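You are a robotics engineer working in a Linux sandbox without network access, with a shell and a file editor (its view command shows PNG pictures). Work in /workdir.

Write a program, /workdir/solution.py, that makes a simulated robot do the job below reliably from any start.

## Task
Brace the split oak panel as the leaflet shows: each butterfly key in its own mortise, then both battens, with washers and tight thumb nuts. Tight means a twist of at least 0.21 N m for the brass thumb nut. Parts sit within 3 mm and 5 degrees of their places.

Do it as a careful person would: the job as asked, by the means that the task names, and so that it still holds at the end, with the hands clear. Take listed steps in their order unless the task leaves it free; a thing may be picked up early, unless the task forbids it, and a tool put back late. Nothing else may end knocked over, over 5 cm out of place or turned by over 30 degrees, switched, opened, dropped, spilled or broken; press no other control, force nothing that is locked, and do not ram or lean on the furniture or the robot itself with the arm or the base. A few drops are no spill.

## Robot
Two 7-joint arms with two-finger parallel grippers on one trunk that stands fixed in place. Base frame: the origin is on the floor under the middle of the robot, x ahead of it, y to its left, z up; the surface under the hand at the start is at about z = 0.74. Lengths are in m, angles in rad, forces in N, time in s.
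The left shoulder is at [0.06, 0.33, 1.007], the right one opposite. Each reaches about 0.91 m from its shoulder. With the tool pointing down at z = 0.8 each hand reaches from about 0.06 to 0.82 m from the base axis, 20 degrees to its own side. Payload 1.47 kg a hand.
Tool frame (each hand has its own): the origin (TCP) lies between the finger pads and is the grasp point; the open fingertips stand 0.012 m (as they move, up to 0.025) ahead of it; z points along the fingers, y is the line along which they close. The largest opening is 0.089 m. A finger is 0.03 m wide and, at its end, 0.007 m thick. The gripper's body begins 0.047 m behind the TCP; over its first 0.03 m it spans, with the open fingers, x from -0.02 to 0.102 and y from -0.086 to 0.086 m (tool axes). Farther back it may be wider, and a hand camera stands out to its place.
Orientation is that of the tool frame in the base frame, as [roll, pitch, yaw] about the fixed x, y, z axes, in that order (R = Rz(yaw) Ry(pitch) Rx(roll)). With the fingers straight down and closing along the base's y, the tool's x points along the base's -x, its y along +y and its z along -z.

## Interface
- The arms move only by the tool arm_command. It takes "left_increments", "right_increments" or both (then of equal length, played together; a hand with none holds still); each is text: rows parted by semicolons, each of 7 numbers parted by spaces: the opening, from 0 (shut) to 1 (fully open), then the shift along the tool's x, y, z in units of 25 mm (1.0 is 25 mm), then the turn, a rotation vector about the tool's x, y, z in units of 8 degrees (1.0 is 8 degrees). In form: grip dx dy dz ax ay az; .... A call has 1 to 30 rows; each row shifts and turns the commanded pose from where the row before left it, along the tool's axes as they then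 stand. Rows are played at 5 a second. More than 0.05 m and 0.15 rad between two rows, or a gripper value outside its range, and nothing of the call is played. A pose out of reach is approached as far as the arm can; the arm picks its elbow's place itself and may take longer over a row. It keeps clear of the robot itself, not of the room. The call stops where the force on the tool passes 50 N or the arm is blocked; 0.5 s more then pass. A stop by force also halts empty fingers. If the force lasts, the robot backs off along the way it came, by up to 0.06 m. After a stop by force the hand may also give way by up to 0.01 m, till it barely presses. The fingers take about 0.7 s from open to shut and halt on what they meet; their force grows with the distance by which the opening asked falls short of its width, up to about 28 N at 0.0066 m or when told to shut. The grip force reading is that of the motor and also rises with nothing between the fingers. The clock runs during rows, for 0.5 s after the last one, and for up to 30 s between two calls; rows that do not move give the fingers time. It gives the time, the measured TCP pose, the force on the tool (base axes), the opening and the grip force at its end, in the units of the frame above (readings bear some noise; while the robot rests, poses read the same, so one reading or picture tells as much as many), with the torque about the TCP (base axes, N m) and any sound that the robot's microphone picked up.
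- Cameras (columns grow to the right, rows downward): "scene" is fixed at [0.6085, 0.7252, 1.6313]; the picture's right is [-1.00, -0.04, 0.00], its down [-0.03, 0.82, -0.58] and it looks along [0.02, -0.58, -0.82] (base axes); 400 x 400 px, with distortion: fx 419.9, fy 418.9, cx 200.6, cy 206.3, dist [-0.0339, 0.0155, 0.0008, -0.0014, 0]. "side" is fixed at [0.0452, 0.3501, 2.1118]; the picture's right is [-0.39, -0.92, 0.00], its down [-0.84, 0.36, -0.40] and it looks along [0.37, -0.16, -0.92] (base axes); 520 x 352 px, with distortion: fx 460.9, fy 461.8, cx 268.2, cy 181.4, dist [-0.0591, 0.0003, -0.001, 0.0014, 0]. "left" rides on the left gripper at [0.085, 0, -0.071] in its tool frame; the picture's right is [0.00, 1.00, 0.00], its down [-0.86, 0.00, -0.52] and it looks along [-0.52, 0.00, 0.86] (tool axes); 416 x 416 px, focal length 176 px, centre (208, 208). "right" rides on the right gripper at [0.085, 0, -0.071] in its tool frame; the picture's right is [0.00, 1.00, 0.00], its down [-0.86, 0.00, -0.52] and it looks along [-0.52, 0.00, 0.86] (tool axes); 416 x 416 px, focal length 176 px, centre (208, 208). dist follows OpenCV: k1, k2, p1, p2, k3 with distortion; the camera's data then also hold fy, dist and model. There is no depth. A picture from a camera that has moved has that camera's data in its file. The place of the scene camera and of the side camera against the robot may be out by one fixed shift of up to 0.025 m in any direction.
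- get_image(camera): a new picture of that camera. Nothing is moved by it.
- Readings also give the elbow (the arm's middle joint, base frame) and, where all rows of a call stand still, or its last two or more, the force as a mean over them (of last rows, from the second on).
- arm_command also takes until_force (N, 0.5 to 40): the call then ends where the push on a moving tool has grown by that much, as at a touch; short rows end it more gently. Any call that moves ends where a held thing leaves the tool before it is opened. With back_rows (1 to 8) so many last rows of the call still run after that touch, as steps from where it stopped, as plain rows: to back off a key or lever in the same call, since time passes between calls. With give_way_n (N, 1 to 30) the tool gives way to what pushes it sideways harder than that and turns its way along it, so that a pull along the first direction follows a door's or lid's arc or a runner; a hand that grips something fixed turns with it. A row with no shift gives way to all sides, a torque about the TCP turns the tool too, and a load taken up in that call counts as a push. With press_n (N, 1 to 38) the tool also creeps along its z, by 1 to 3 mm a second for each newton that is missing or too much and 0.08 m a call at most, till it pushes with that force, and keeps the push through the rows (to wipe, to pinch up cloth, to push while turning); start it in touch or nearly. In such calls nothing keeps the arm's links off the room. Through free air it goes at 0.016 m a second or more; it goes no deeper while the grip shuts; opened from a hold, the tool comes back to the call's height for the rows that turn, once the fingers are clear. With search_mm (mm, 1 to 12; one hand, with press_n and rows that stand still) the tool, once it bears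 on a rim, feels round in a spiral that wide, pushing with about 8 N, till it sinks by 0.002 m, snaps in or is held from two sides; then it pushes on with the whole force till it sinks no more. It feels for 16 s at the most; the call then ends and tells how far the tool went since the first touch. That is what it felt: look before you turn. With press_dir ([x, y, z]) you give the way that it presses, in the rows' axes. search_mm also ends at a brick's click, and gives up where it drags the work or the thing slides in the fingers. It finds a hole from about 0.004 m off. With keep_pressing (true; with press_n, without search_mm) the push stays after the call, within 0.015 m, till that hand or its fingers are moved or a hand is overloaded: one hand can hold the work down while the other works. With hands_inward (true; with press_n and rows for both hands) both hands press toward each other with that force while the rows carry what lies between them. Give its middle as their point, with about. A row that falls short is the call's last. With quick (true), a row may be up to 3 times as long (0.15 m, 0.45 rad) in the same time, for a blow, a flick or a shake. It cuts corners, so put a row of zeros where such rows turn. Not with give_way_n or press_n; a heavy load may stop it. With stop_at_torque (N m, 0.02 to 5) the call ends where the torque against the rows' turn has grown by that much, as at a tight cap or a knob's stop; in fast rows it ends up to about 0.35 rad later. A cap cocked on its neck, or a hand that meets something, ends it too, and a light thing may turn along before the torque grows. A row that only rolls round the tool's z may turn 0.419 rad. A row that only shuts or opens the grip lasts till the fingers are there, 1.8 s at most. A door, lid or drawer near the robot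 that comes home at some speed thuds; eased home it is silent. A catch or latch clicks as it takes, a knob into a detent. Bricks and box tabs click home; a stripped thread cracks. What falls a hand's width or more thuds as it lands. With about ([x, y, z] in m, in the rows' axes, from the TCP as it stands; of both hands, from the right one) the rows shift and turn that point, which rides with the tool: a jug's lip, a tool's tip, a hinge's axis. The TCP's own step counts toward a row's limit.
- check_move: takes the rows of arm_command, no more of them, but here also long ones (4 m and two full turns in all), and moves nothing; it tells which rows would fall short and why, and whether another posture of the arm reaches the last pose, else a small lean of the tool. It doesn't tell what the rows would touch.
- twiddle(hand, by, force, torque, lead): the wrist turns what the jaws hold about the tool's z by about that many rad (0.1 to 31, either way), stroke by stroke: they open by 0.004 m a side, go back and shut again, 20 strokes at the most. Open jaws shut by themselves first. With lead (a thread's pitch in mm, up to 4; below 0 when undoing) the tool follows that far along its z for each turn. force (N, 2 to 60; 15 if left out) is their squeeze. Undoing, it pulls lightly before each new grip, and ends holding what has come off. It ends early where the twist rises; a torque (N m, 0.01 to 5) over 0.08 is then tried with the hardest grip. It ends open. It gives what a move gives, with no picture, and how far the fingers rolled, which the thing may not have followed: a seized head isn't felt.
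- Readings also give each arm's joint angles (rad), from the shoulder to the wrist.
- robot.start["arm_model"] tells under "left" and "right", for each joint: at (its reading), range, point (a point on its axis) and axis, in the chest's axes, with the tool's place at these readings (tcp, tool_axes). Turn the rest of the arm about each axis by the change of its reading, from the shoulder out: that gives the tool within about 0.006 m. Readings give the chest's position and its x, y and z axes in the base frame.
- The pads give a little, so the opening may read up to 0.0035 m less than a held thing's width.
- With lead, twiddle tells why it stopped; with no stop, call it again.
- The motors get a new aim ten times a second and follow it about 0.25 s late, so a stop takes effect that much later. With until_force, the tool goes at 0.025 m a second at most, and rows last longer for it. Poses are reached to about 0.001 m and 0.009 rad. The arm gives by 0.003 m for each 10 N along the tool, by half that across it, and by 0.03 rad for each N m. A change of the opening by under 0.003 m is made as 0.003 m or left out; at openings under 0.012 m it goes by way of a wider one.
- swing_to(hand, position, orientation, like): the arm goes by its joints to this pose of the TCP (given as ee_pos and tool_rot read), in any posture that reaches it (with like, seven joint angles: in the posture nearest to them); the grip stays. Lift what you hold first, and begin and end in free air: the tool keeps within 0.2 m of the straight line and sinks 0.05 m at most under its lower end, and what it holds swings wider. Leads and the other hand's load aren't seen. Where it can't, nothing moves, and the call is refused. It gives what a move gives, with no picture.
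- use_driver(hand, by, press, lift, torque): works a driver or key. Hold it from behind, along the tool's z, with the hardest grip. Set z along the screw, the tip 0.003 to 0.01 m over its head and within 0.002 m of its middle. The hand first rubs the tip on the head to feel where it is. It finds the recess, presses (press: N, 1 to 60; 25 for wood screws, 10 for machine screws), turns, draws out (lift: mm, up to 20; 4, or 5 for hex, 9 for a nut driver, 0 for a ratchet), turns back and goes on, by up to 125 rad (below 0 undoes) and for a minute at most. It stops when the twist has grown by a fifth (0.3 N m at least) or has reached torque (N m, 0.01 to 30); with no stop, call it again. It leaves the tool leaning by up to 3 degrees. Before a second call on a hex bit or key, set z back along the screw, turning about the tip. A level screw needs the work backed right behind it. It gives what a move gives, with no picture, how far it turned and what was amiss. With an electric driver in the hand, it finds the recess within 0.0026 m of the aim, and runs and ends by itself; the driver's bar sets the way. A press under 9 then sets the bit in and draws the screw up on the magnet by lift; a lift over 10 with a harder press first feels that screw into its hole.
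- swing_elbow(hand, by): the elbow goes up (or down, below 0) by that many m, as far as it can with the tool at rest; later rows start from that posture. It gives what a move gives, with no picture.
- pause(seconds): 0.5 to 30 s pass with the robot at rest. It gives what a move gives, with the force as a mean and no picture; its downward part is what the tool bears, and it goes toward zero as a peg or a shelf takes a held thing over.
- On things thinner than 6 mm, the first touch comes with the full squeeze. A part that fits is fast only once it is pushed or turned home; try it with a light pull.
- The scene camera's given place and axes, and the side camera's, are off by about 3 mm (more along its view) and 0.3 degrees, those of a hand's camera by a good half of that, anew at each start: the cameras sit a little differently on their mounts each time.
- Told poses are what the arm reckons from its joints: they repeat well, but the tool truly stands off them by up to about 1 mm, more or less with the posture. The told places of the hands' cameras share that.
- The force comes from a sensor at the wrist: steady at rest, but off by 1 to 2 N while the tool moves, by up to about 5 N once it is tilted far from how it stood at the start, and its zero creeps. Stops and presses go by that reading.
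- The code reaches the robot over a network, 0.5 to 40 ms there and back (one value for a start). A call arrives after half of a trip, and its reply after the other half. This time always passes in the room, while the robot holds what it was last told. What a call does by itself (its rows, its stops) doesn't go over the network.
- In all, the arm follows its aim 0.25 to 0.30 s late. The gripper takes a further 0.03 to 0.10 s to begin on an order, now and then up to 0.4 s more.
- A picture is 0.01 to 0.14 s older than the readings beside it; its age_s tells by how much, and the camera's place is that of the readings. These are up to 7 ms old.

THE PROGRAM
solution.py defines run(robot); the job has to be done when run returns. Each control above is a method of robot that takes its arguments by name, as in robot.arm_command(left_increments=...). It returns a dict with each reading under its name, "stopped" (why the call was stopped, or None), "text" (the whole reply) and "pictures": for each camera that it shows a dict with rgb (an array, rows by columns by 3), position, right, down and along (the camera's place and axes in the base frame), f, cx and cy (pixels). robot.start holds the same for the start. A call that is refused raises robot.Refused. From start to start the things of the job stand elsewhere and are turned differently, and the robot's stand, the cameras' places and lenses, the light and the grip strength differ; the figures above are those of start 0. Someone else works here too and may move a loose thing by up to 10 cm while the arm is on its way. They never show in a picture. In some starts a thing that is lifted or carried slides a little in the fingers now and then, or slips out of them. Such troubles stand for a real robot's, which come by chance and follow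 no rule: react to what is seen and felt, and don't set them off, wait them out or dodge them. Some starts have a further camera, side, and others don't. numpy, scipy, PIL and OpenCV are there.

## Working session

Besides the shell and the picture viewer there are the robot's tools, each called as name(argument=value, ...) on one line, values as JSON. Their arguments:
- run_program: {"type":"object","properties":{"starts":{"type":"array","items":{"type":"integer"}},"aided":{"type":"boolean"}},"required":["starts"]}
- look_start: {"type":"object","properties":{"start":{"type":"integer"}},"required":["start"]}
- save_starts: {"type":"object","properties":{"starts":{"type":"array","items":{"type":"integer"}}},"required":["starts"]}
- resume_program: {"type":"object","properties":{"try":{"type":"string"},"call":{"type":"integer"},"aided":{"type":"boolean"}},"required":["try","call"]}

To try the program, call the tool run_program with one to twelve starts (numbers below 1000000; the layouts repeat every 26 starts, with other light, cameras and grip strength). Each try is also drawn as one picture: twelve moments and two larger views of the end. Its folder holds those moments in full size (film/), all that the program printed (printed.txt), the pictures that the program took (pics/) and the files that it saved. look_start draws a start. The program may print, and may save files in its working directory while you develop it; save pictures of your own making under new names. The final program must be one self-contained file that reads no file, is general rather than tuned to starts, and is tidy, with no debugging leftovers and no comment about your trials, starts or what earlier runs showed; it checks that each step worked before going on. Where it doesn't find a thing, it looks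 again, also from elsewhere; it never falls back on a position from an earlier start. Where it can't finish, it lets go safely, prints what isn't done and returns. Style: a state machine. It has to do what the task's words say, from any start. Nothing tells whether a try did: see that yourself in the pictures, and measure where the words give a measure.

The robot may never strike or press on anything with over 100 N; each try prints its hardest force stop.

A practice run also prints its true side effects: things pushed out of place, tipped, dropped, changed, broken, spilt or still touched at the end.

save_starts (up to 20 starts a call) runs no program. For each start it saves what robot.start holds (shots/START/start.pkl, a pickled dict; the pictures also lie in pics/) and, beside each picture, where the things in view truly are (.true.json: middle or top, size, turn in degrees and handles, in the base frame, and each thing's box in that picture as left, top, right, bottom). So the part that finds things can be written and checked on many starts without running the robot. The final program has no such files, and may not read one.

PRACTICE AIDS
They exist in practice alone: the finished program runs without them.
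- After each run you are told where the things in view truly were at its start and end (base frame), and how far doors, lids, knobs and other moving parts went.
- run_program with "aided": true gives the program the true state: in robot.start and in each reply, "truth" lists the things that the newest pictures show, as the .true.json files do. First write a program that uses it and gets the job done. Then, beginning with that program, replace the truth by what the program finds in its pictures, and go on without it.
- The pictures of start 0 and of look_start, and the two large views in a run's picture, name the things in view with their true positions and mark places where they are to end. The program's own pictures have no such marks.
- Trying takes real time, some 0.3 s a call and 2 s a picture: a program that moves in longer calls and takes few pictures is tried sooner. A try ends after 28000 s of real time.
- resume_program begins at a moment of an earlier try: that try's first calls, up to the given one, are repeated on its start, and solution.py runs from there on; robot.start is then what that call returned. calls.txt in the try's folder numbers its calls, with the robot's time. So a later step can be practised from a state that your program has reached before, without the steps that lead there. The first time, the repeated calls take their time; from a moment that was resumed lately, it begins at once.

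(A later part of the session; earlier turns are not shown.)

```bash
cd /workdir; cat src/g_job.py | sed -n 300,580p
```

```text
        return State.CHOOSE

    def take_up(self):
        """From here on the part counts as missing, unless it is seen in its place or laid down again."""
        self.loose.remove(self.part)
        self.last_seen = self.part.position

    def drag(self):
        part = self.part
        self.picks += 1
        options = []
        for cost, name, tool, way in islice(drags(part, self.relief(but=part), self.failed_grips), 8):
            onward = self.plan_grip(replace(part, frame=pose(way) @ part.frame), but=part)
            options.append((cost + (onward.cost if onward else 10.0), name, tool, way))
        if not options:
            self.take_up()
            self.leads = [self.last_seen]
            raise Setback(f"there is no way to get at the {part.shape.name}")
        _, name, tool, way = min(options, key=lambda option: option[0])
        self.failed_grips.append(tool)
        self.use(name)
        self.travel(raised(tool, 0.025), 0.0)
        self.take_up()
        if not self.hand.feel(-0.030, 3.0):
            raise Setback(f"the fingertips did not meet the {part.shape.name}")
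        self.hand.press(DRAG_FORCE, way)
        self.hand.go(raised(self.hand.tool, 0.035))
        self.leads = [part.position + way[:2]]
        return State.CHOOSE

    def sighting(self, views, part):
        """The part as these views show it on the table near where it was last seen, or None."""
        half = part.shape.length / 2 + 0.025
        grid = Grid.around(part.position, half, half, 0.002 if part.shape is BATTEN else 0.001)
        found = match([self.table_only(view) for view in views], (part.shape,), grid)
        return next((other for other in found
                     if distance(other.position, part.position) < 0.015 and other.score > LEAST_MATCH), None)

    def pick(self):
        self.use(self.grip.hand)
        self.picks += 1
        hand, part, name = self.hand, self.part, self.part.shape.name
        if not part.inspected:
            seen = self.sighting(self.look_down(part.position, 0.19), part)
            part.frame = seen.frame if seen else part.frame
            self.grip = seen and self.plan_grip(part, (hand.name,))
        grip = self.grip
        if grip:
            self.failed_grips.append(grip.tool)     # till it has worked
            self.approach(backed_off(grip.tool, HOVER), grip.opening)
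        self.take_up()
        if not grip or not (part.inspected or self.shows([hand.look()], part) > LEAST_BETWEEN_FINGERS):
            raise Setback(f"the {name} does not lie as it did")
        hand.settle(backed_off(grip.tool, np.ptp(part.corners()[:, 2])), within=0.0006, tries=2)
        if hand.feel_to(grip.tool, 4.0):
            if hand.tool[2, 3] > grip.tool[2, 3] + 0.003:
                raise Setback(f"the fingers met something on their way down round the {name}")
            hand.go(backed_off(hand.tool, 0.001))
        hand.open_to(0.0)
        excess = hand.opening - grip.hold.width
        if excess < -0.004 or hand.opening > grip.opening - 0.003:
            raise Setback(f"the fingers closed to {hand.opening * 1000:.0f} mm, which is not the {name}")
        hand.held, hand.held_width = Part(part.shape, grip.hold.squared(part, hand.tool)), hand.opening
        hand.feel(0.012, 12.0)
        self.failed_grips.pop()
        self.place, self.fit_tries = grip.place if excess < 0.003 else None, 0
        return State.FIT if self.place else State.SET_DOWN

    def landings(self, lean, spot, yaws):
        """The frames that the held part has on a spot of the table, with the tool leaning and turned so."""
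        hand, held = self.hand, self.hand.held
        tool = FINGERS_DOWN @ pose(turn=lean)
        part = replace(held, frame=tool @ held.frame)
        fingers = apply(tool, finger_points(round(hand.held_width + RELEASE, 3)))
        foot = (*part.position, min(part.corners()[:, 2].min(), fingers[:, 2].min() - 0.0005))
        return [flat(*spot, yaw) @ pose(np.negative(foot)) @ part.frame for yaw in yaws]

    def plan_landing(self, lean):
        """The frame to lay the held part down in that best suits the next grip, or None."""
        hand, held, relief = self.hand, self.hand.held, self.relief()
        spots = [spot for room in (0.06, 0.035, 0.01) for spot in sorted(
            relief.free_spots(held.shape.length / 2 + room),
            key=lambda spot: distance(spot, hand.tool[:3, 3]) + distance(spot, self.panel[:3, 3]))[::2]
            if 0.3 < distance(spot, SHOULDER["left"]) < 0.66]
        options = []
        for spot in spots:
            frames = self.landings(lean, spot, np.radians(np.arange(0, 360, 30)))
            for some in (frames[:4], frames[4:8], frames[8:]):
                cost, frame = best_landing(hand.name, held.frame, some, relief, hand.held_width + RELEASE)
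                if frame is not None:
                    onward = self.plan_grip(levelled(lying(Part(held.shape, frame)), relief))
                    options.append((cost + (onward.cost if onward else 20.0) + 0.01 * len(options), frame))
            if len(options) >= 18:
                break
        return min(options, key=lambda option: option[0], default=(0.0, None))[1]

    def plain_landings(self):
        """Frames to lay the held part down in without turning the tool, the nearest first."""
        hand, held, relief = self.hand, self.hand.held, self.relief()
        spots = relief.free_spots(held.shape.length / 2 + 0.02)
        for spot in sorted(spots, key=lambda spot: distance(spot, hand.tool[:3, 3])):
            frame, = self.landings(np.zeros(3), spot, [yaw_and_lean(hand.tool)[0]])
            tool = frame @ np.linalg.inv(held.frame)
            if not (strain(hand.name, raised(tool, 0.1)) or relief.touches(tool, hand.held_width + RELEASE, 0.008)):
                yield frame

    def set_down(self):
        """Lay the held part on the bare table, as near upright as the tool can lean it."""
        hand, held = self.hand, self.hand.held
        if hand.stalled:            # the arm cannot swing to its rest posture while it holds something
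            hand.feel(0.08, 12.0, shift=0.02)
            hand.roll(hand.turn)
            frames = self.plain_landings()
        else:
            lean = righting(held.shape, held.frame)[1]
            frames = (self.plan_landing(share * lean) for share in (1.0, 0.85, 0.6, 0.0))
        frame = next((frame for frame in frames if frame is not None), None)
        if frame is None:
            raise Setback(f"there is no free spot for the {held.shape.name}")
        self.travel(raised(frame @ np.linalg.inv(held.frame), 0.018))
        hand.feel(-0.026, 3.0)
        part = Part(held.shape, hand.tool @ held.frame)
        self.let_go()
        if not self.part.inspected and part.tilt < 0.05 and self.fit_tries == 0:
            self.loose.append(Part(held.shape, flat(*part.position, TABLE_Z, heading(part.frame))))
        else:
            self.last_seen, self.leads = part.position, [part.position]
        return State.CHOOSE

    def let_go(self):
        hand = self.hand
        hand.held = None
        hand.open_to(hand.opening + RELEASE)
        hand.go(backed_off(hand.tool, 0.035))

    # ----------------------------------------------------------------------- fitting it

    def measure_hold(self, view):
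        """Fit the held part's frame to its edges in a picture. Flat pads leave it only a slide or a swing."""
        held = self.hand.held
        closing = np.abs(held.frame[1, :3])
        spread = (*np.array([0.002, 0.002, 0.0005]) * (1 - 0.85 * closing), *(0.004 + 0.016 * closing))
        fits = {slide: fit_pose([view], part_edges(held.shape), held.frame @ flat(0.0, 0.0, -slide), spread,
                                (5, 3, 2), in_hand=True) for slide in (0.0, 0.003, 0.006)}

        def merit(slide):       # a slide looks much like a shift to one side, of which there can be but little
            shift = np.linalg.inv(held.frame) @ fits[slide].frame[:, 3]
            return fits[slide].match - 0.2 * (slide > 0) - 0.15 * (math.hypot(*shift[:2]) / 0.002) ** 2

        fit = fits[max(fits, key=merit)]
        if fit.match < 0.5 or (held.shape is BATTEN and bore_error(view, view.tool @ held.frame) > 0.008):
            raise Setback(f"the {held.shape.name} has shifted in the fingers")
        held.frame = fit.frame

    def measure_panel(self, views):
        """The panel's frame as the arm reckons it in this posture."""
        held = self.hand.held
        fitted = [part.corners(0.002) for part in self.fitted]
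        views = [view.without(fitted + [Part(held.shape, view.tool @ held.frame).corners(0.002)]) for view in views]
        fit = fit_pose(views, panel_edges(self.open_mortises), self.panel,
                       (0.002, 0.002, 0.001, 0.002, 0.002, 0.01), (5, 3, 2), faint=0.6)
        if fit.match < 0.6:
            raise Setback("the panel is not where it was")
        self.panel = flat(*fit.frame[:2, 3], self.panel[2, 3], heading(fit.frame))

    def fit(self):
        hand, place, held = self.hand, self.place, self.hand.held
        self.fit_tries += 1
        _, frame = best_landing(hand.name, held.frame, same_ways(place.shape, self.panel @ place.seat),
                                self.relief(), hand.held_width + RELEASE)
        if frame is None:
            return State.SET_DOWN
        seat = np.linalg.inv(self.panel) @ frame

        def over_seat(height):
            return raised(self.panel @ seat @ np.linalg.inv(held.frame), height)

        def height():
            return hand.tool[2, 3] - over_seat(0.0)[2, 3]

        self.travel(over_seat(place.entry + 0.035))
        views = [hand.look()]
        self.measure_hold(views[0])
        hand.go(over_seat(place.entry + 0.012))
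        self.measure_panel(views + [hand.look()])
        hand.settle(over_seat(place.entry + 0.003))
        home = place.slide + (0.004 if place.shape is BATTEN else 0.002)    # a batten may have sagged in the fingers
        for _ in range(3):
            hand.feel(place.slide - height() - 0.003, 4.0, shift=0.003)
            if height() < home + 0.0005:
                break
            hand.press(10.0, search_mm=3)
        hand.press(10.0)
        hand.check_hold()
        if height() > home:
            raise Setback(f"the {place.name} stops {(height() - place.slide) * 1000:.0f} mm short")
        self.last_seen = frame[:2, 3]
        if place.shape is NUT:
            return State.THREAD
        self.let_go()
        return State.CHECK

    def around_nut(self, height, turn):
        """The upright pose that grips a nut this high over its seat, with the wrist turned so far."""
        x, y, z = (self.panel @ self.place.seat)[:3, 3]
        return tool_pose((x, y, z + height + 0.004 + fingertip(NUT.width)),
                         bearing(self.hand.name, (x, y)) + math.pi + turn)

    def regrip_nut(self, height, turn):
        hand = self.hand
        hand.open_to(NUT.width + RELEASE)
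        hand.roll(hand.turn - turn)
        hand.settle(tool_pose(self.around_nut(height, turn)[:3, 3], yaw_and_lean(hand.tool)[0]), within=0.0006, tries=1)
        hand.open_to(0.0)
        if abs(hand.opening - NUT.width) > 0.003:
            raise Setback(f"the {self.place.name} is not between the fingers")

    def thread(self):
        """Run the nut down its stud, stroke by stroke under a light push, till it begins to bind."""
        if not self.hand.held:
            self.use(min(SIDE, key=lambda name: self.place.price(name, self.panel)))
            self.travel(self.around_nut(0.03, STROKE / 2), NUT.width + RELEASE)
        self.hand.held = None
        for stroke in range(MAX_STROKES):
            sunk = stroke * STROKE / (2 * math.pi) * THREAD_PITCH_MM / 1000
            self.regrip_nut(max(self.place.slide - sunk, 0.0), STROKE / 2)
            if self.hand.roll(STROKE, press_n=4.0, stop_at_torque=0.1):
                return State.TIGHTEN
        raise Setback(f"the {self.place.name} does not take its thread")

    def tighten(self):
        """Tighten the nut, and prove by the wrist's reading that it sits on its stud and stands the twist."""
        hand = self.hand
        for _ in range(4):
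            self.regrip_nut(0.0, 0.0)
            hand.call("twiddle", hand=hand.name, by=3.0, force=25, torque=TWIST, lead=THREAD_PITCH_MM)
            unloaded = hand.twist
            self.regrip_nut(0.0, 0.0)
            if hand.twist_up_to(unloaded + PROOF_TWIST):
                self.tick_off()
                self.let_go()
                return State.CHOOSE
        raise Setback(f"the {self.place.name} does not get tight")

    def check(self):
        part = Part(self.place.shape, self.panel @ self.place.seat)
        if self.shows([self.hand.look(), *self.look_down(part.position, 0.20)], part) < LEAST_SEATED:
            raise Setback(f"the {self.place.name} is not to be seen in its place")
        self.tick_off()
        return State.CHOOSE

    # ----------------------------------------------------------------------- setbacks and the end

    def recover(self):
        hand = self.hand
        if self.palette is None:
            return State.LOCATE
        if hand.held:
            self.last_seen = Part(hand.held.shape, hand.tool @ hand.held.frame).position
        low = hand.tool[2, 3] < self.panel[2, 3] + STUD_HEIGHT + 0.035
        if hand.holding and not (low and hand.feel(0.045, 20.0)):
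            return State.FIT if self.place and self.fit_tries < 2 and not hand.stalled else State.SET_DOWN
        if low or hand.held:
            self.let_go()
        return State.CHOOSE

    def finish(self):
        for place in self.places:
            if not place.done:
                print(f"not done: the {place.name}")
        if self.hand.holding:
            self.hand.feel(TABLE_Z - self.hand.tool[2, 3], 3.0, shift=0.01)
        if self.panel is not None:
            self.let_go()
            self.park()
        return State.DONE


def run(robot):
    Job(robot).run()
```

```bash
cd /workdir; cat src/e_hands.py
```

```text
# --------------------------------------------------------------------------- the arms

FINGERS_DOWN = np.diag([-1.0, 1.0, -1.0, 1.0])
WRIST_TURN_LIMIT = 2.6
REST_POSTURE = [-0.55, -0.38, 0.0, 2.19, 0.0, 1.33, -0.6]       # the elbow up and no joint near a stop
ROW_SHIFT, ROW_TURN = 0.025, math.radians(8)        # the units of a row


class Setback(Exception):
    """A step did not work out; the job looks again and carries on from what it finds."""


def tool_pose(position, yaw, tilt=0.0):
    """Fingers down, the camera's side facing yaw + pi; a tilt about the closing line raises the camera."""
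    return flat(*position, yaw) @ FINGERS_DOWN @ pose(turn=(0.0, tilt, 0.0))


def yaw_and_lean(tool):
    """Split an orientation into a turn about the vertical and, after it, a lean about a level axis."""
    axis = np.cross([0.0, 0.0, -1.0], tool[:3, 2])
    lean = unit(axis) * math.atan2(np.linalg.norm(axis), -tool[2, 2])
    return heading(pose(turn=-lean) @ tool @ FINGERS_DOWN), lean


def wrist(hand, tool):
    """The wrist's distance from the shoulder, and the last joint's turn from the middle of its range."""
    x, y, z = (tool[:3, 3] - SHOULDER[hand]) @ tool[:3, :3]
    return math.hypot(z - WRIST_BACK, math.hypot(x, y) - WRIST_OFFSET), math.atan2(y, x)


def wrist_bend(hand, tool):
    """How far the tool points below the forearm's axis, with the elbow up."""
    way, axis = tool[:3, 3] - SHOULDER[hand], tool[:3, 2]
    centre = way - WRIST_BACK * axis - WRIST_OFFSET * unit(way - (way @ axis) * axis)
    span, outward = np.linalg.norm(centre), math.hypot(*centre[:2])
    cosine = (span ** 2 + FOREARM ** 2 - UPPER_ARM ** 2) / (2 * span * FOREARM)
    dip = math.atan2(-centre[2], outward) + math.acos(min(cosine, 1.0)) + FOREARM_KINK
    return math.asin(np.clip(-math.sin(dip) * (axis[:2] @ centre[:2]) / outward - math.cos(dip) * axis[2], -1, 1))


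def strain(hand, tool):
    """Nothing for a pose that suits the arm; else about how far it is from one."""
    span = wrist(hand, tool)[0]
    return (max(span - WRIST_REACH + 0.01, WRIST_NEAREST - span, 0.0)
            + 0.04 * max(LEAST_BEND - wrist_bend(hand, tool), 0.0))


def in_reach(hand, tool, slack=0.0):
    span, turn = wrist(hand, tool)
    return WRIST_NEAREST - 0.04 < span < WRIST_REACH + slack and abs(turn) < WRIST_TURN_LIMIT + 10 * slack


def bearing(hand, point):
    return math.atan2(point[1] - SHOULDER[hand][1], point[0] - SHOULDER[hand][0])


def between(hand, start, goal, turn, shift):
    """Poses on the straight way from start to goal; the wrist, turned so far at first, goes the way that it can."""
    (yaw0, lean0), (yaw1, lean1) = yaw_and_lean(start), yaw_and_lean(goal)
    expected = wrist(hand, goal)[1] - turn + bearing(hand, goal[:3, 3]) - bearing(hand, start[:3, 3])
    swing = wrap(yaw1 - yaw0)
    if abs(swing) > 0.25:
        swing = expected + wrap(swing - expected)
    way = goal[:3, 3] - start[:3, 3]
    count = max(1, math.ceil(max(np.linalg.norm(way) / shift, math.hypot(swing, np.linalg.norm(lean1 - lean0)) / 0.13)))
    return [pose(start[:3, 3] + way * share, lean0 + (lean1 - lean0) * share) @ flat(0, 0, 0, yaw0 + swing * share)
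            @ FINGERS_DOWN for share in np.arange(1, count + 1) / count]


class Hand:
    """One arm with its gripper and camera."""

    def __init__(self, robot, name, readings):
        self.robot, self.name, self.readings = robot, name, readings
        self.grip = min(1.0, self.opening / MAX_OPENING)
        self.mount, self.cast = CAMERA_MOUNT, 0.0
        self.rest = tool_pose(SHOULDER[name] + [0.30, SIDE[name] * 0.21, 0.04], math.pi)
        self.held_width = 0.0
        self.held = None            # the part between the fingers, with its frame in the tool's
        self.stalled = False        # whether the arm has fallen short of a pose since it was last at rest

    def read(self, what):
        return np.array(self.readings[f"{self.name}_{what}"], float)

    @property
    def tool(self):
        return pose(self.read("ee_pos"), Rotation.from_euler("xyz", self.read("tool_rot")).as_rotvec())

    @property
    def opening(self):
        return float(self.read("grip_width"))

    @property
    def turn(self):
        return SIDE[self.name] * self.read("joint angles")[6]

    @property
    def wound_up(self):
        """As the arm works its elbow drifts sideways and its wrist may flip, which brings joints near their stops."""
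        angles = self.read("joint angles")
        return self.stalled or abs(angles[2]) > 1.2 or abs(angles[4]) > 1.5

    @property
    def twist(self):
        return float(self.read("wrist_torque")[2])

    @property
    def holding(self):
        return self.held is not None and abs(self.opening - self.held_width) < 0.003

    def call(self, control, **arguments):
        try:
            reply = getattr(self.robot, control)(**arguments)
        except self.robot.Refused as refusal:
            raise Setback(f"{control} was refused: {refusal}") from refusal
        self.readings.update(reply)
        return reply

    def look(self):
        picture = self.call("get_image", camera=self.name)["pictures"][self.name]
        return View(picture, self.tool, self.opening, self.mount, self.cast)

    def play(self, steps, **options):
        """Play steps (shift and turn in the tool's axes); why the arm stopped early, or None."""
        for first in range(0, len(steps), 30):
            rows = [[self.grip, *np.divide(step[:3], ROW_SHIFT), *np.divide(step[3:], ROW_TURN)]
                    for step in steps[first:first + 30]]
            text = ";".join(" ".join(f"{value:.5f}" for value in row) for row in rows)
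            stopped = self.call("arm_command", **{f"{self.name}_increments": text}, **options)["stopped"]
            if stopped:
                return stopped
        return None

    def way_through(self, goals, shift=0.04):
        """The tool's pose, and those on its way from there through these goals."""
        tools, turn = [self.tool], self.turn
        for goal in goals:
            for tool in between(self.name, tools[-1], goal, turn, shift):
                turn += wrap(wrist(self.name, tool)[1] - turn)
                tools.append(tool)
        return tools

    def steps_through(self, goals):
        steps = [np.linalg.inv(here) @ there for here, there in pairwise(self.way_through(goals))]
        return [np.r_[step[:3, 3], Rotation.from_matrix(step[:3, :3]).as_rotvec()] for step in steps]

    def miss(self, goal):
        error = np.linalg.inv(self.tool) @ goal
        return np.linalg.norm(error[:3, 3]), Rotation.from_matrix(error[:3, :3]).magnitude()

    def go(self, *goals, opening=None):
        """Move through free air by way of these poses."""
        if opening is not None:
            self.grip = min(1.0, opening / MAX_OPENING)
        stopped = self.play(self.steps_through(goals) + [np.zeros(6)])
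        for _ in range(2):
            if not stopped and 0.005 < self.miss(goals[-1])[0] < 0.05:
                stopped = self.play(self.steps_through(goals[-1:]) + [np.zeros(6)])
        gap, angle = self.miss(goals[-1])
        if stopped or gap > 0.008 or angle > 0.05:
            self.stalled |= not stopped
            self.check_hold()
            raise Setback(f"the {self.name} hand did not get where it was sent ({stopped or 'out of reach'})")

    def swing_to_rest(self):
        self.call("swing_to", hand=self.name, position=self.rest[:3, 3].tolist(),
                  orientation=Rotation.from_matrix(self.rest[:3, :3]).as_euler("xyz").tolist(), like=REST_POSTURE)
        self.stalled = False

    def raise_elbow(self):
        _, lift, swivel, _, _, bend, _ = self.read("joint angles")
        if abs(math.sin(lift) * math.sin(swivel)) > 0.2 and bend > LEAST_BEND:
            self.call("swing_elbow", hand=self.name, by=0.2)

    def settle(self, goal, within=0.0003, tries=4):
        """Go to a pose close by and nudge till the tool stands over it; the joints move in small jumps."""
        self.go(goal)
        for _ in range(tries):
            tool = self.tool
            error, twist = goal[:3, 3] - tool[:3, 3], Rotation.from_matrix(goal[:3, :3] @ tool[:3, :3].T).as_rotvec()
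            if np.linalg.norm(error[:2]) < within and abs(error[2]) < 0.001 and abs(twist[2]) < 0.007:
                break
            self.play([0.6 * np.r_[error @ tool[:3, :3], twist @ tool[:3, :3]]])

    def feel(self, rise, force, shift=0.004):
        """Move straight up or down till something pushes back; whether something did."""
        return self.feel_to(raised(self.tool, rise), force, shift)

    def feel_to(self, goal, force, shift=0.004):
        way = (np.linalg.inv(self.tool) @ goal)[:3, 3]
        count = max(1, math.ceil(np.linalg.norm(way) / shift))
        step = np.r_[way / count, 0.0, 0.0, 0.0]
        touched = self.play([step] * count, until_force=force) is not None
        self.check_hold()
        return touched

    def check_hold(self):
        if self.held and not self.holding:
            raise Setback(f"the {self.held.shape.name} slipped from the {self.name} hand")

    def press(self, force, way=(0.0, 0.0, 0.0), **options):
        """Push straight down with this force, sliding along a way if one is given."""
        axes, count = self.tool[:3, :3], 4 + math.ceil(np.linalg.norm(way) / 0.004)
        return self.play([np.r_[np.divide(way, count) @ axes, np.zeros(3)]] * count, press_n=force,
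                         press_dir=[round(float(v), 4) for v in -axes[2]], **options)

    def roll(self, angle, **options):
        """Turn about the tool's own axis, clockwise as seen from above; why the arm stopped early, or None."""
        count = math.ceil(abs(angle) / 0.41)
        return self.play([np.r_[np.zeros(5), angle / count]] * count, **options) if abs(angle) > 0.05 else None

    def twist_up_to(self, twist):
        """Turn clockwise bit by bit; whether the wrist, at rest, comes to read this twist."""
        for _ in range(40):
            self.play([np.r_[np.zeros(5), 0.015]])
            if self.twist >= twist:
                return True
        return False

    def open_to(self, opening):
        self.grip = min(1.0, opening / MAX_OPENING)
        self.play([np.zeros(6)])


def overhead(hand, spot, height):
    """A pose whose camera looks down on a spot of the table from this height, with the fingers out of the way."""
    above = flat(*SHOULDER[hand][:2], TABLE_Z + height, bearing(hand, spot))
    far, tools = min(distance(spot, SHOULDER[hand]), 0.82), []
    for tilt, outward in ((0.54, 0.0), (0.4, 0.0), (0.27, 0.0), (0.15, 0.0), (0.0, 0.03), (0.0, 0.08), (0.0, 0.13)):
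        tool = tool_pose((0.0, 0.0, 0.0), math.pi, tilt)
        tools.append(above @ pose([far + outward, 0.0, 0.0] - (tool @ CAMERA_MOUNT)[:3, 3]) @ tool)
    return min(tools, key=lambda tool: strain(hand, tool))


def close_up(hand, spot, height, turn):
    """A pose that shows a spot slantwise from close by, leaning about it as far as the arm's reach asks."""
    return min((flat(*spot[:2], TABLE_Z + 0.02, bearing(hand, spot)) @ pose(turn=(0.0, -lean, 0.0))
                @ tool_pose((0.0, 0.0, height - 0.02), math.pi + turn)
                for lean in (0.0, 0.2, -0.2, 0.4, -0.4, 0.6, 0.8)), key=lambda tool: strain(hand, tool))
```

```bash
cd /workdir; dev/lg 031_start161 470 640 200 | head -120
```

```text
 470.6 #324   settled [ 0.1 -0.1  0.3] [6.9 2.4 1.7] goal [638.  109.9 840.2]
 471.9 #325     l arm_com {'until_force': 4.0} pos [638.5 109.  836.2] w 23.9 F [-0.2  0.1  0.2] Tz -0.010 yaw 2.878 j7 0.08 STOP stopped in row 4 (left hand): the force on the tool changed by as much
 480.7 #326     l arm_com {'press_n': 10.0, 'search_mm': 3} pos [635.8 111.7 816.1] w 23.9 F [-0.3 -0.4  1.1] Tz 0.000 yaw 2.882 j7 0.08 STOP stopped in row 4 (left hand): it sank and bears again, or 
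 481.5 #327     l arm_com {'until_force': 4.0} pos [635.8 111.7 816.1] w 23.9 F [-1.3  0.1  3.8] Tz 0.000 yaw 2.882 j7 0.08  
 482.8 #328     l arm_com {'press_n': 10.0} pos [636.2 111.4 816.1] w 23.9 F [-5.   1.4 10. ] Tz -0.010 yaw 2.882 j7 0.08  
 484.1 #329     l arm_com {} pos [636.  111.6 816. ] w 33.6 F [ 0.  -0.1  0. ] Tz 0.000 yaw 2.882 j7 0.08  
 486.0 #331     RETRY go from [636.7 111.8 845. ] to [635.8 111.4 850.6] goal [636.  111.7 851. ]
 486.0 #331 CHECK left washer on the far stud of the second batten
 488.4 #334   shows 0.65 washer [632.5 111.7 793. ] truth []
 488.4 #334 CHOOSE left 
 488.4 #334 PICK left 
 491.9 #336   sight thumb nut ('0.79', array([ 0., -1.]))
 494.2 #338   shows 0.69 thumb nut [585.6 333.4 748. ] truth []
 495.1 #339   settled [ 0.2 -0.1  0.1] [ 1.6 -2.   5. ] goal [585.6 333.4 784.1]
 496.7 #340     l arm_com {'until_force': 4.0} pos [585.7 333.2 768.3] w 46.4 F [ 0.  -0.2  0.1] Tz 0.000 yaw 3.137 j7 -0.09  
 497.6 #341     l arm_com {} pos [585.7 333.2 768.4] w 27.9 F [0.  0.1 0. ] Tz 0.000 yaw 3.137 j7 -0.09  
 498.9 #342     l arm_com {'until_force': 12.0} pos [586.2 333.8 780.4] w 27.9 F [-0.1 -0.1 -0.8] Tz 0.000 yaw 3.137 j7 -0.08  
 498.9 #342   grip thumb nut [585.6 333.4 748. ] tilt 0 yaw 0 sc 0.63 l w28 t0.00 r0.00 skew0.00 u0 d6.5 o18 c0.02 thumb nut on the near stud of the first batten
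 498.9 #342 FIT left thumb nut on the near stud of the first batten
 500.3 #343     l arm_com {} pos [576.5 295.1 852.2] w 0.0 F [ 0.2  0.5 -0.4] Tz -0.010 yaw 3.037 j7 -0.07 STOP stopped in row 4 (left hand): the held thing left the tool; the comman 
 500.3 #343   MISS left at [576.5 295.1 852.2] goal [496.7 -58.5 872.4] miss 0.363 0.94 span 0.521 turn -0.32 [0.19, 0.3, -0.13, 2.01, 0.05, 0.84, -0.07] | stopped in row 4 (left hand): the held thing
 500.3 #343 PRINT fit: the thumb nut slipped from the left hand
 500.3 #343 RECOVER left 
 501.2 #344     l arm_com {} pos [576.8 295.3 852.7] w 10.1 F [-0.1  0.  -0.1] Tz 0.000 yaw 3.035 j7 -0.07  
 502.2 #345 CHOOSE left 
 502.2 #345 SEARCH left 
 506.8 #349   leads [[578.0, 390.0], [743.0, 426.0], [743.0, 546.0]]
 506.8 #349 SEARCH left 
 506.8 #349   leads [[578.0, 390.0], [743.0, 426.0], [743.0, 546.0]]
 506.8 #349 INSPECT left 
 524.2 #359   found thumb nut [579.3 391.2 748. ] tilt 0 yaw 121 sc 0.62 truth []
 524.2 #359 CHOOSE left 
 524.2 #359 PICK left 
 534.2 #361   settled [-0.4 -0.1 -0.2] [-0.6 -2.   2.4] goal [579.3 391.2 784.1]
 535.6 #362     l arm_com {'until_force': 4.0} pos [580.  391.5 768.7] w 45.6 F [ 0.  -0.2  0.1] Tz 0.000 yaw -1.819 j7 1.07  
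 537.0 #363     l arm_com {} pos [579.8 391.5 768.6] w 27.3 F [ 0.  -0.5  0.1] Tz 0.000 yaw -1.819 j7 1.07  
 538.4 #364     l arm_com {'until_force': 12.0} pos [579.2 391.6 780.6] w 27.3 F [ 0.1 -0.1 -0.7] Tz -0.020 yaw -1.819 j7 1.07  
 538.4 #364   grip thumb nut [579.3 391.2 748. ] tilt 0 yaw 121 sc 0.62 l w28 t-0.00 r0.00 skew0.00 u0 d6.5 o18 c0.05 thumb nut on the near stud of the first batten
 538.4 #364 FIT left thumb nut on the near stud of the first batten
 544.0 #366   fit measure_hold [ 1.  -0.7 -0.4  0.7  3.  -0. ] match 0.33 seen 0.18
 544.0 #366   fit measure_hold [ 0.4  0.  -0.1 -1.9 -2.   0. ] match 0.60 seen 0.18
 544.0 #366   fit measure_hold [-0.8  0.9  0.5 -3.4 -3.4  0. ] match 0.48 seen 0.18
 545.0 #368   fit measure_panel [-1.2  0.2  1.3  0.8 -0.5 -0.8] match 1.00 seen 0.47
 548.9 #373   settled [-0.7 -1.  -0.3] [ 6.6 -0.2 -0.2] goal [495.2 -58.4 843.7]
 550.2 #374     l arm_com {'until_force': 4.0} pos [495.1 -58.4 832.1] w 27.3 F [ 0.3  0.2 -0.4] Tz 0.000 yaw 1.833 j7 -0.46  
 551.6 #375     l arm_com {'press_n': 10.0} pos [495.3 -58.4 824.4] w 27.3 F [-2.9  4.7 10.1] Tz 0.010 yaw 1.835 j7 -0.46  
 551.6 #375 THREAD left 
 552.9 #376     l arm_com {} pos [495.1 -58.4 824.4] w 38.4 F [ 0.  -0.1  0.1] Tz 0.000 yaw 1.833 j7 -0.46  
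 556.5 #379   settled [0.1 0.2 0.6] [-0.4 -0.   6. ] goal [495.4 -58.1 832.2]
 557.6 #380     l arm_com {} pos [495.5 -57.9 832.8] w 17.6 F [0.1 0.1 0. ] Tz -0.010 yaw -1.741 j7 2.03  
 557.6 #380 PRINT thread: the thumb nut on the near stud of the first batten is not between the fingers
 557.6 #380 RECOVER left 
 558.6 #381     l arm_com {} pos [495.2 -57.6 831.6] w 27.5 F [ 0.1  0.  -0.1] Tz -0.010 yaw -1.741 j7 2.03  
 559.5 #382 CHOOSE left 
 559.5 #382 SEARCH left 
 565.4 #384     SWING l swing_elbow [0.59, -0.72, -0.88, 2.16, -0.53, 1.5, -0.11] -> [-0.21, -0.41, -0.34, 2.19, -0.13, 1.35, -0.48] tool moved [ 0.8  1.  -0.2] None 1.5s
 566.5 #385     SWING l swing_to [-0.21, -0.41, -0.34, 2.19, -0.13, 1.35, -0.48] -> [-0.55, -0.38, -0.05, 2.19, -0.02, 1.34, -0.6] tool moved [ 0.2 -1.3 -0.1] None 1.1s
 573.0 #389     SWING r swing_elbow [0.1, -0.58, 0.52, 2.79, 0.54, 0.52, -0.39] -> [0.22, -0.55, 0.38, 2.8, 0.4, 0.48, -0.29] tool moved [-0.2 -0.1 -0.1] None 0.9s
 573.0 #390   leads [[496.0, -59.0], [544.0, 40.0], [556.0, 151.0]]
 573.0 #390 SEARCH right 
 573.0 #390   leads [[496.0, -59.0], [544.0, 40.0], [556.0, 151.0]]
 573.0 #390 INSPECT right 
 580.9 #394     SWING r swing_elbow [-0.09, 0.37, 0.69, 2.02, -0.3, 0.86, -1.99] -> [0.16, 0.31, 0.42, 2.03, -0.16, 0.83, -2.09] tool moved [ 0.2 -0.1 -0.2] None 1.0s
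 591.7 #401   found thumb nut [495.2 -59.3 801.2] tilt 0 yaw -162 sc 0.67 truth []
 591.7 #401 THREAD right 
 598.0 #403     SWING r swing_elbow [0.45, -0.63, -0.81, 2.17, -0.44, 1.45, -0.19] -> [-0.03, -0.44, -0.47, 2.19, -0.2, 1.36, -0.42] tool moved [ 0.2 -1.2 -0.7] None 1.2s
 599.3 #404     SWING r swing_to [-0.03, -0.44, -0.47, 2.19, -0.2, 1.36, -0.42] -> [-0.55, -0.39, -0.05, 2.19, -0.02, 1.34, -0.59] tool moved [ 0.3  0.9 -0.1] None 1.3s
 605.2 #406     SWING l swing_elbow [0.13, 0.62, 0.74, 1.69, -0.48, 1.03, 2.55] -> [0.44, 0.52, 0.35, 1.7, -0.22, 0.96, 2.39] tool moved [ 0.3  0.1 -0.3] None 1.1s
 605.9 #407     l arm_com {} pos [493.8 -57.3 854. ] w 37.6 F [-0.1  0.  -0.2] Tz -0.010 yaw -1.623 j7 2.39  
 607.6 #409   settled [ 0.3 -0.2 -0.3] [-1.6 -2.   3. ] goal [495.4 -58.1 832.2]
 608.7 #410     l arm_com {} pos [495.7 -58.3 831.8] w 17.6 F [ 0.1  0.  -0.1] Tz 0.000 yaw -1.765 j7 2.26  
 608.7 #410 PRINT thread: the thumb nut on the near stud of the first batten is not between the fingers
 608.7 #410 RECOVER left 
 609.7 #411     l arm_com {} pos [495.7 -58.3 831.8] w 27.5 F [ 0.   0.1 -0.1] Tz 0.000 yaw -1.765 j7 2.26  
 610.6 #412 CHOOSE left 
 610.6 #412 SEARCH left 
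 616.2 #414     SWING l swing_to [-0.09, -0.44, -0.43, 2.2, -0.18, 1.35, -0.44] -> [-0.56, -0.39, -0.04, 2.19, -0.02, 1.33, -0.59] tool moved [ 2.6 -0.1 -0.1] None 1.2s
 623.0 #418     SWING r swing_elbow [0.09, -0.58, 0.52, 2.79, 0.55, 0.52, -0.39] -> [0.22, -0.56, 0.39, 2.8, 0.41, 0.49, -0.29] tool moved [-0.3  0.1 -0.1] None 1.0s
 623.0 #419   leads [[496.0, -59.0], [556.0, 151.0], [553.0, 43.0]]
 623.0 #419 SEARCH right 
 623.0 #419   leads [[496.0, -59.0], [556.0, 151.0], [553.0, 43.0]]
 623.0 #419 INSPECT right 
 630.7 #423     SWING r swing_elbow [-0.1, 0.37, 0.7, 2.02, -0.32, 0.86, -1.98] -> [0.13, 0.32, 0.46, 2.02, -0.19, 0.84, -2.07] tool moved [ 0.  -0.2  0.3] None 1.1s
```

```bash
cd /workdir; dev/lg 031_start165 | head -80; diff -r bak/src_030 src
```

```text
  92.9 #52   grip extra large key [ 358.9 -123.1  751. ] tilt 0 yaw 106 sc 0.76 r w75 t0.00 r0.00 skew0.00 u0 d2.0 o14 c0.05 extra large key
  97.5 #55 PRINT fit: the extra large key has shifted in the fingers
 143.5 #84   grip small key [402.4 132.4 751. ] tilt 0 yaw 51 sc 0.74 l w42 t0.00 r0.00 skew0.00 u0 d2.0 o18 c0.08 small key
 145.2 #85 PRINT fit: the small key slipped from the left hand
 153.3 #92   leads [[422.0, 146.0], [638.0, 344.0], [545.0, 155.0]]
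 153.3 #92   leads [[422.0, 146.0], [638.0, 344.0], [545.0, 155.0]]
 171.1 #102   found medium key [419.3 143.5 752. ] tilt 90 yaw -142 sc 0.14 truth []
 171.1 #102   found large key [414.6 140.2 753.7] tilt 90 yaw -143 sc 0.11 truth []
 171.1 #102   found small key [423.6 147.6 756.4] tilt 0 yaw -142 sc 0.49 truth []
 186.3 #107   grip small key [423.6 147.6 756.4] tilt 0 yaw -142 sc 0.49 l w42 t0.00 r0.00 skew0.00 u0 d2.0 o18 c0.21 small key
 188.5 #108 PRINT fit: the small key slipped from the left hand
 196.4 #114   leads [[530.0, 151.0], [584.0, 463.0], [713.0, 43.0]]
 196.4 #114   leads [[530.0, 151.0], [584.0, 463.0], [713.0, 43.0]]
 214.2 #124   found medium key [537.2 153.6 801.4] tilt 90 yaw 128 sc 0.09 truth []
 214.2 #124   found large key [522.  135.6 785.9] tilt 0 yaw -131 sc 0.09 truth []
 214.2 #124   found small key [528.4 145.3 784.1] tilt 55 yaw -130 sc 0.47 truth []
 239.0 #135   grip small key [528.4 145.3 784.1] tilt 55 yaw -130 sc 0.47 r w42 t-0.00 r0.09 skew0.12 u-0 d7.5 o22 c1.67 STAGE
 239.0 #135   landing lean [-0.0, 0.95, 0.0] small key [340.  200.  752.5] tilt 0 yaw 60 sc 0.00
 245.2 #136 PRINT set_down: the right hand did not get where it was sent (out of reach)
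 260.0 #143   leads [[360.0, 199.0]]
 288.8 #158   found medium key [355.3 206.9 755.4] tilt 90 yaw 172 sc 0.27 truth []
 288.8 #158   found large key [349.9 207.8 753.7] tilt 90 yaw -8 sc 0.18 truth []
 288.8 #158   found small key [361.  206.  755.6] tilt 90 yaw -9 sc 0.44 truth []
 305.8 #164   grip small key [361.  206.  755.6] tilt 90 yaw -9 sc 0.44 l w42 t-0.45 r0.00 skew0.00 u12 d8.0 o18 c1.98 STAGE
 305.8 #164   landing lean [-0.0, 1.0, 0.0] small key [340.  200.  771.2] tilt 173 yaw 150 sc 0.00
 316.3 #168   leads [[341.0, 199.0]]
 337.5 #179   found medium key [326.6 165.9 752. ] tilt 90 yaw 149 sc 0.27 truth []
 337.5 #179   found large key [311.9 174.3 753.7] tilt 90 yaw 150 sc 0.19 truth []
 337.5 #179   found small key [321.5 168.7 755.4] tilt 90 yaw 149 sc 0.48 truth []
 362.3 #189   grip small key [321.5 168.7 755.4] tilt 90 yaw 149 sc 0.48 r w42 t-0.45 r0.00 skew0.00 u13 d8.0 o18 c1.95 STAGE
 362.3 #189   landing lean [-0.0, 1.0, 0.0] small key [260. -80. 765.] tilt 7 yaw -150 sc 0.00
 371.1 #193   leads [[260.0, -80.0]]
 392.4 #204   found medium key [ 270.9 -104.3  752. ] tilt 90 yaw -140 sc 0.26 truth []
 392.4 #204   found large key [ 266.6 -108.   753.7] tilt 90 yaw 39 sc 0.19 truth []
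 392.4 #204   found small key [ 274.9 -100.7  754.8] tilt 90 yaw -139 sc 0.48 truth []
 415.6 #213   grip small key [ 274.9 -100.7  754.8] tilt 90 yaw -139 sc 0.48 l w42 t-0.45 r-0.00 skew0.00 u12 d8.0 o18 c1.96 STAGE
 415.6 #213   landing lean [0.0, 1.0, 0.0] small key [260. -80. 764.] tilt 7 yaw -60 sc 0.00
 420.6 #216 PRINT set_down: the left hand did not get where it was sent (out of reach)
 435.0 #223   leads [[260.0, -100.0]]
 463.2 #237   found medium key [ 254.6 -109.5  752. ] tilt 90 yaw -179 sc 0.27 truth []
 463.2 #237   found large key [ 248.9 -109.5  753.7] tilt 90 yaw 2 sc 0.20 truth []
 463.2 #237   found small key [ 260.1 -109.5  754. ] tilt 90 yaw -179 sc 0.45 truth []
 487.8 #248   grip small key [ 260.1 -109.5  754. ] tilt 90 yaw -179 sc 0.45 l w42 t-0.45 r0.00 skew0.00 u12 d8.0 o18 c1.96 STAGE
 487.8 #248   landing lean [-0.0, 1.0, 0.0] small key [ 260.  -100.   770.6] tilt 173 yaw -60 sc 0.00
 492.4 #251 PRINT set_down: the left hand did not get where it was sent (out of reach)
 506.5 #258   leads [[259.0, -101.0]]
 536.9 #274   found medium key [ 254.2 -108.6  752. ] tilt 90 yaw 7 sc 0.30 truth []
 536.9 #274   found large key [ 248.4 -109.6  753.7] tilt 90 yaw -172 sc 0.18 truth []
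 536.9 #274   found small key [ 259.7 -108.   753.9] tilt 90 yaw -173 sc 0.44 truth []
 559.4 #283   grip small key [ 259.7 -108.   753.9] tilt 90 yaw -173 sc 0.44 l w42 t-0.45 r0.00 skew0.00 u12 d8.0 o18 c1.96 STAGE
 559.4 #283   landing lean [0.0, 1.0, 0.0] small key [ 260.  -100.   764.7] tilt 7 yaw -60 sc 0.00
 562.1 #284 PRINT set_down: the small key slipped from the left hand
 578.2 #294   leads [[275.0, -111.0], [191.0, -90.0], [434.0, -138.0]]
 578.2 #294   leads [[275.0, -111.0], [191.0, -90.0], [434.0, -138.0]]
 597.1 #305   found medium key [ 268.8 -109.1  752. ] tilt 90 yaw 15 sc 0.30 truth []
 597.1 #305   found large key [ 263.9 -110.7  753.7] tilt 90 yaw 16 sc 0.20 truth []
 597.1 #305   found small key [ 274.3 -107.4  754.1] tilt 90 yaw -165 sc 0.42 truth []
 618.8 #314   grip small key [ 274.3 -107.4  754.1] tilt 90 yaw -165 sc 0.42 l w42 t-0.45 r-0.00 skew0.00 u13 d8.0 o18 c1.96 STAGE
 618.8 #314   landing lean [0.0, 1.0, 0.0] small key [ 260.  -100.   764.7] tilt 7 yaw -60 sc 0.00
 623.6 #317 PRINT set_down: the left hand did not get where it was sent (out of reach)
 637.9 #324   leads [[260.0, -101.0]]
 665.9 #338   found medium key [ 254.9 -108.6  752. ] tilt 90 yaw 1 sc 0.30 truth []
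 665.9 #338   found large key [ 249.3 -108.9  753.7] tilt 90 yaw -178 sc 0.21 truth []
 665.9 #338   found small key [ 260.4 -108.7  753.6] tilt 90 yaw -179 sc 0.46 truth []
 688.3 #347   grip small key [ 260.4 -108.7  753.6] tilt 90 yaw -179 sc 0.46 l w42 t-0.45 r0.00 skew0.00 u12 d8.0 o18 c1.96 STAGE
 688.3 #347   landing lean [-0.0, 1.0, 0.0] small key [ 260.  -100.   770.5] tilt 173 yaw -60 sc 0.00
 693.0 #350 PRINT set_down: the left hand did not get where it was sent (out of reach)
 707.0 #357   leads [[261.0, -100.0]]
 735.1 #371   found medium key [ 254.9 -107.9  752. ] tilt 90 yaw -178 sc 0.29 truth []
 735.1 #371   found large key [ 249.2 -108.2  753.7] tilt 90 yaw -178 sc 0.22 truth []
 735.1 #371   found small key [ 260.5 -107.8  753.8] tilt 90 yaw -178 sc 0.46 truth []
 758.8 #381   grip small key [ 260.5 -107.8  753.8] tilt 90 yaw -178 sc 0.46 l w42 t-0.45 r0.00 skew0.00 u12 d8.0 o18 c1.96 STAGE
 758.8 #381   landing lean [-0.0, 1.0, 0.0] small key [ 260.  -100.   764.6] tilt 7 yaw -60 sc 0.00
 763.5 #384 PRINT set_down: the left hand did not get where it was sent (out of reach)
 777.4 #391   leads [[260.0, -100.0]]
 806.6 #406   found medium key [ 255.1 -108.9  752. ] tilt 90 yaw -174 sc 0.29 truth []
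 806.6 #406   found large key [ 249.3 -109.4  753.7] tilt 90 yaw -174 sc 0.19 truth []
 806.6 #406   found small key [ 260.5 -108.5  753.4] tilt 90 yaw -174 sc 0.47 truth []
 828.9 #415   grip small key [ 260.5 -108.5  753.4] tilt 90 yaw -174 sc 0.47 l w42 t-0.45 r0.00 skew0.00 u12 d8.0 o18 c1.96 STAGE
 828.9 #415   landing lean [-0.0, 1.0, 0.0] small key [ 260.  -100.   770.8] tilt 173 yaw -60 sc 0.00
diff -r bak/src_030/c_panel.py src/c_panel.py
44c44
<     spread = np.array([0.003] * 3 + [0.006] * 3 + [0.01, 0.01, 0.003, 0.05, 1.0])
---
>     spread = np.array([0.003] * 3 + [0.006] * 3 + [0.01, 0.01, 0.0001, 0.05, 1.0])
```

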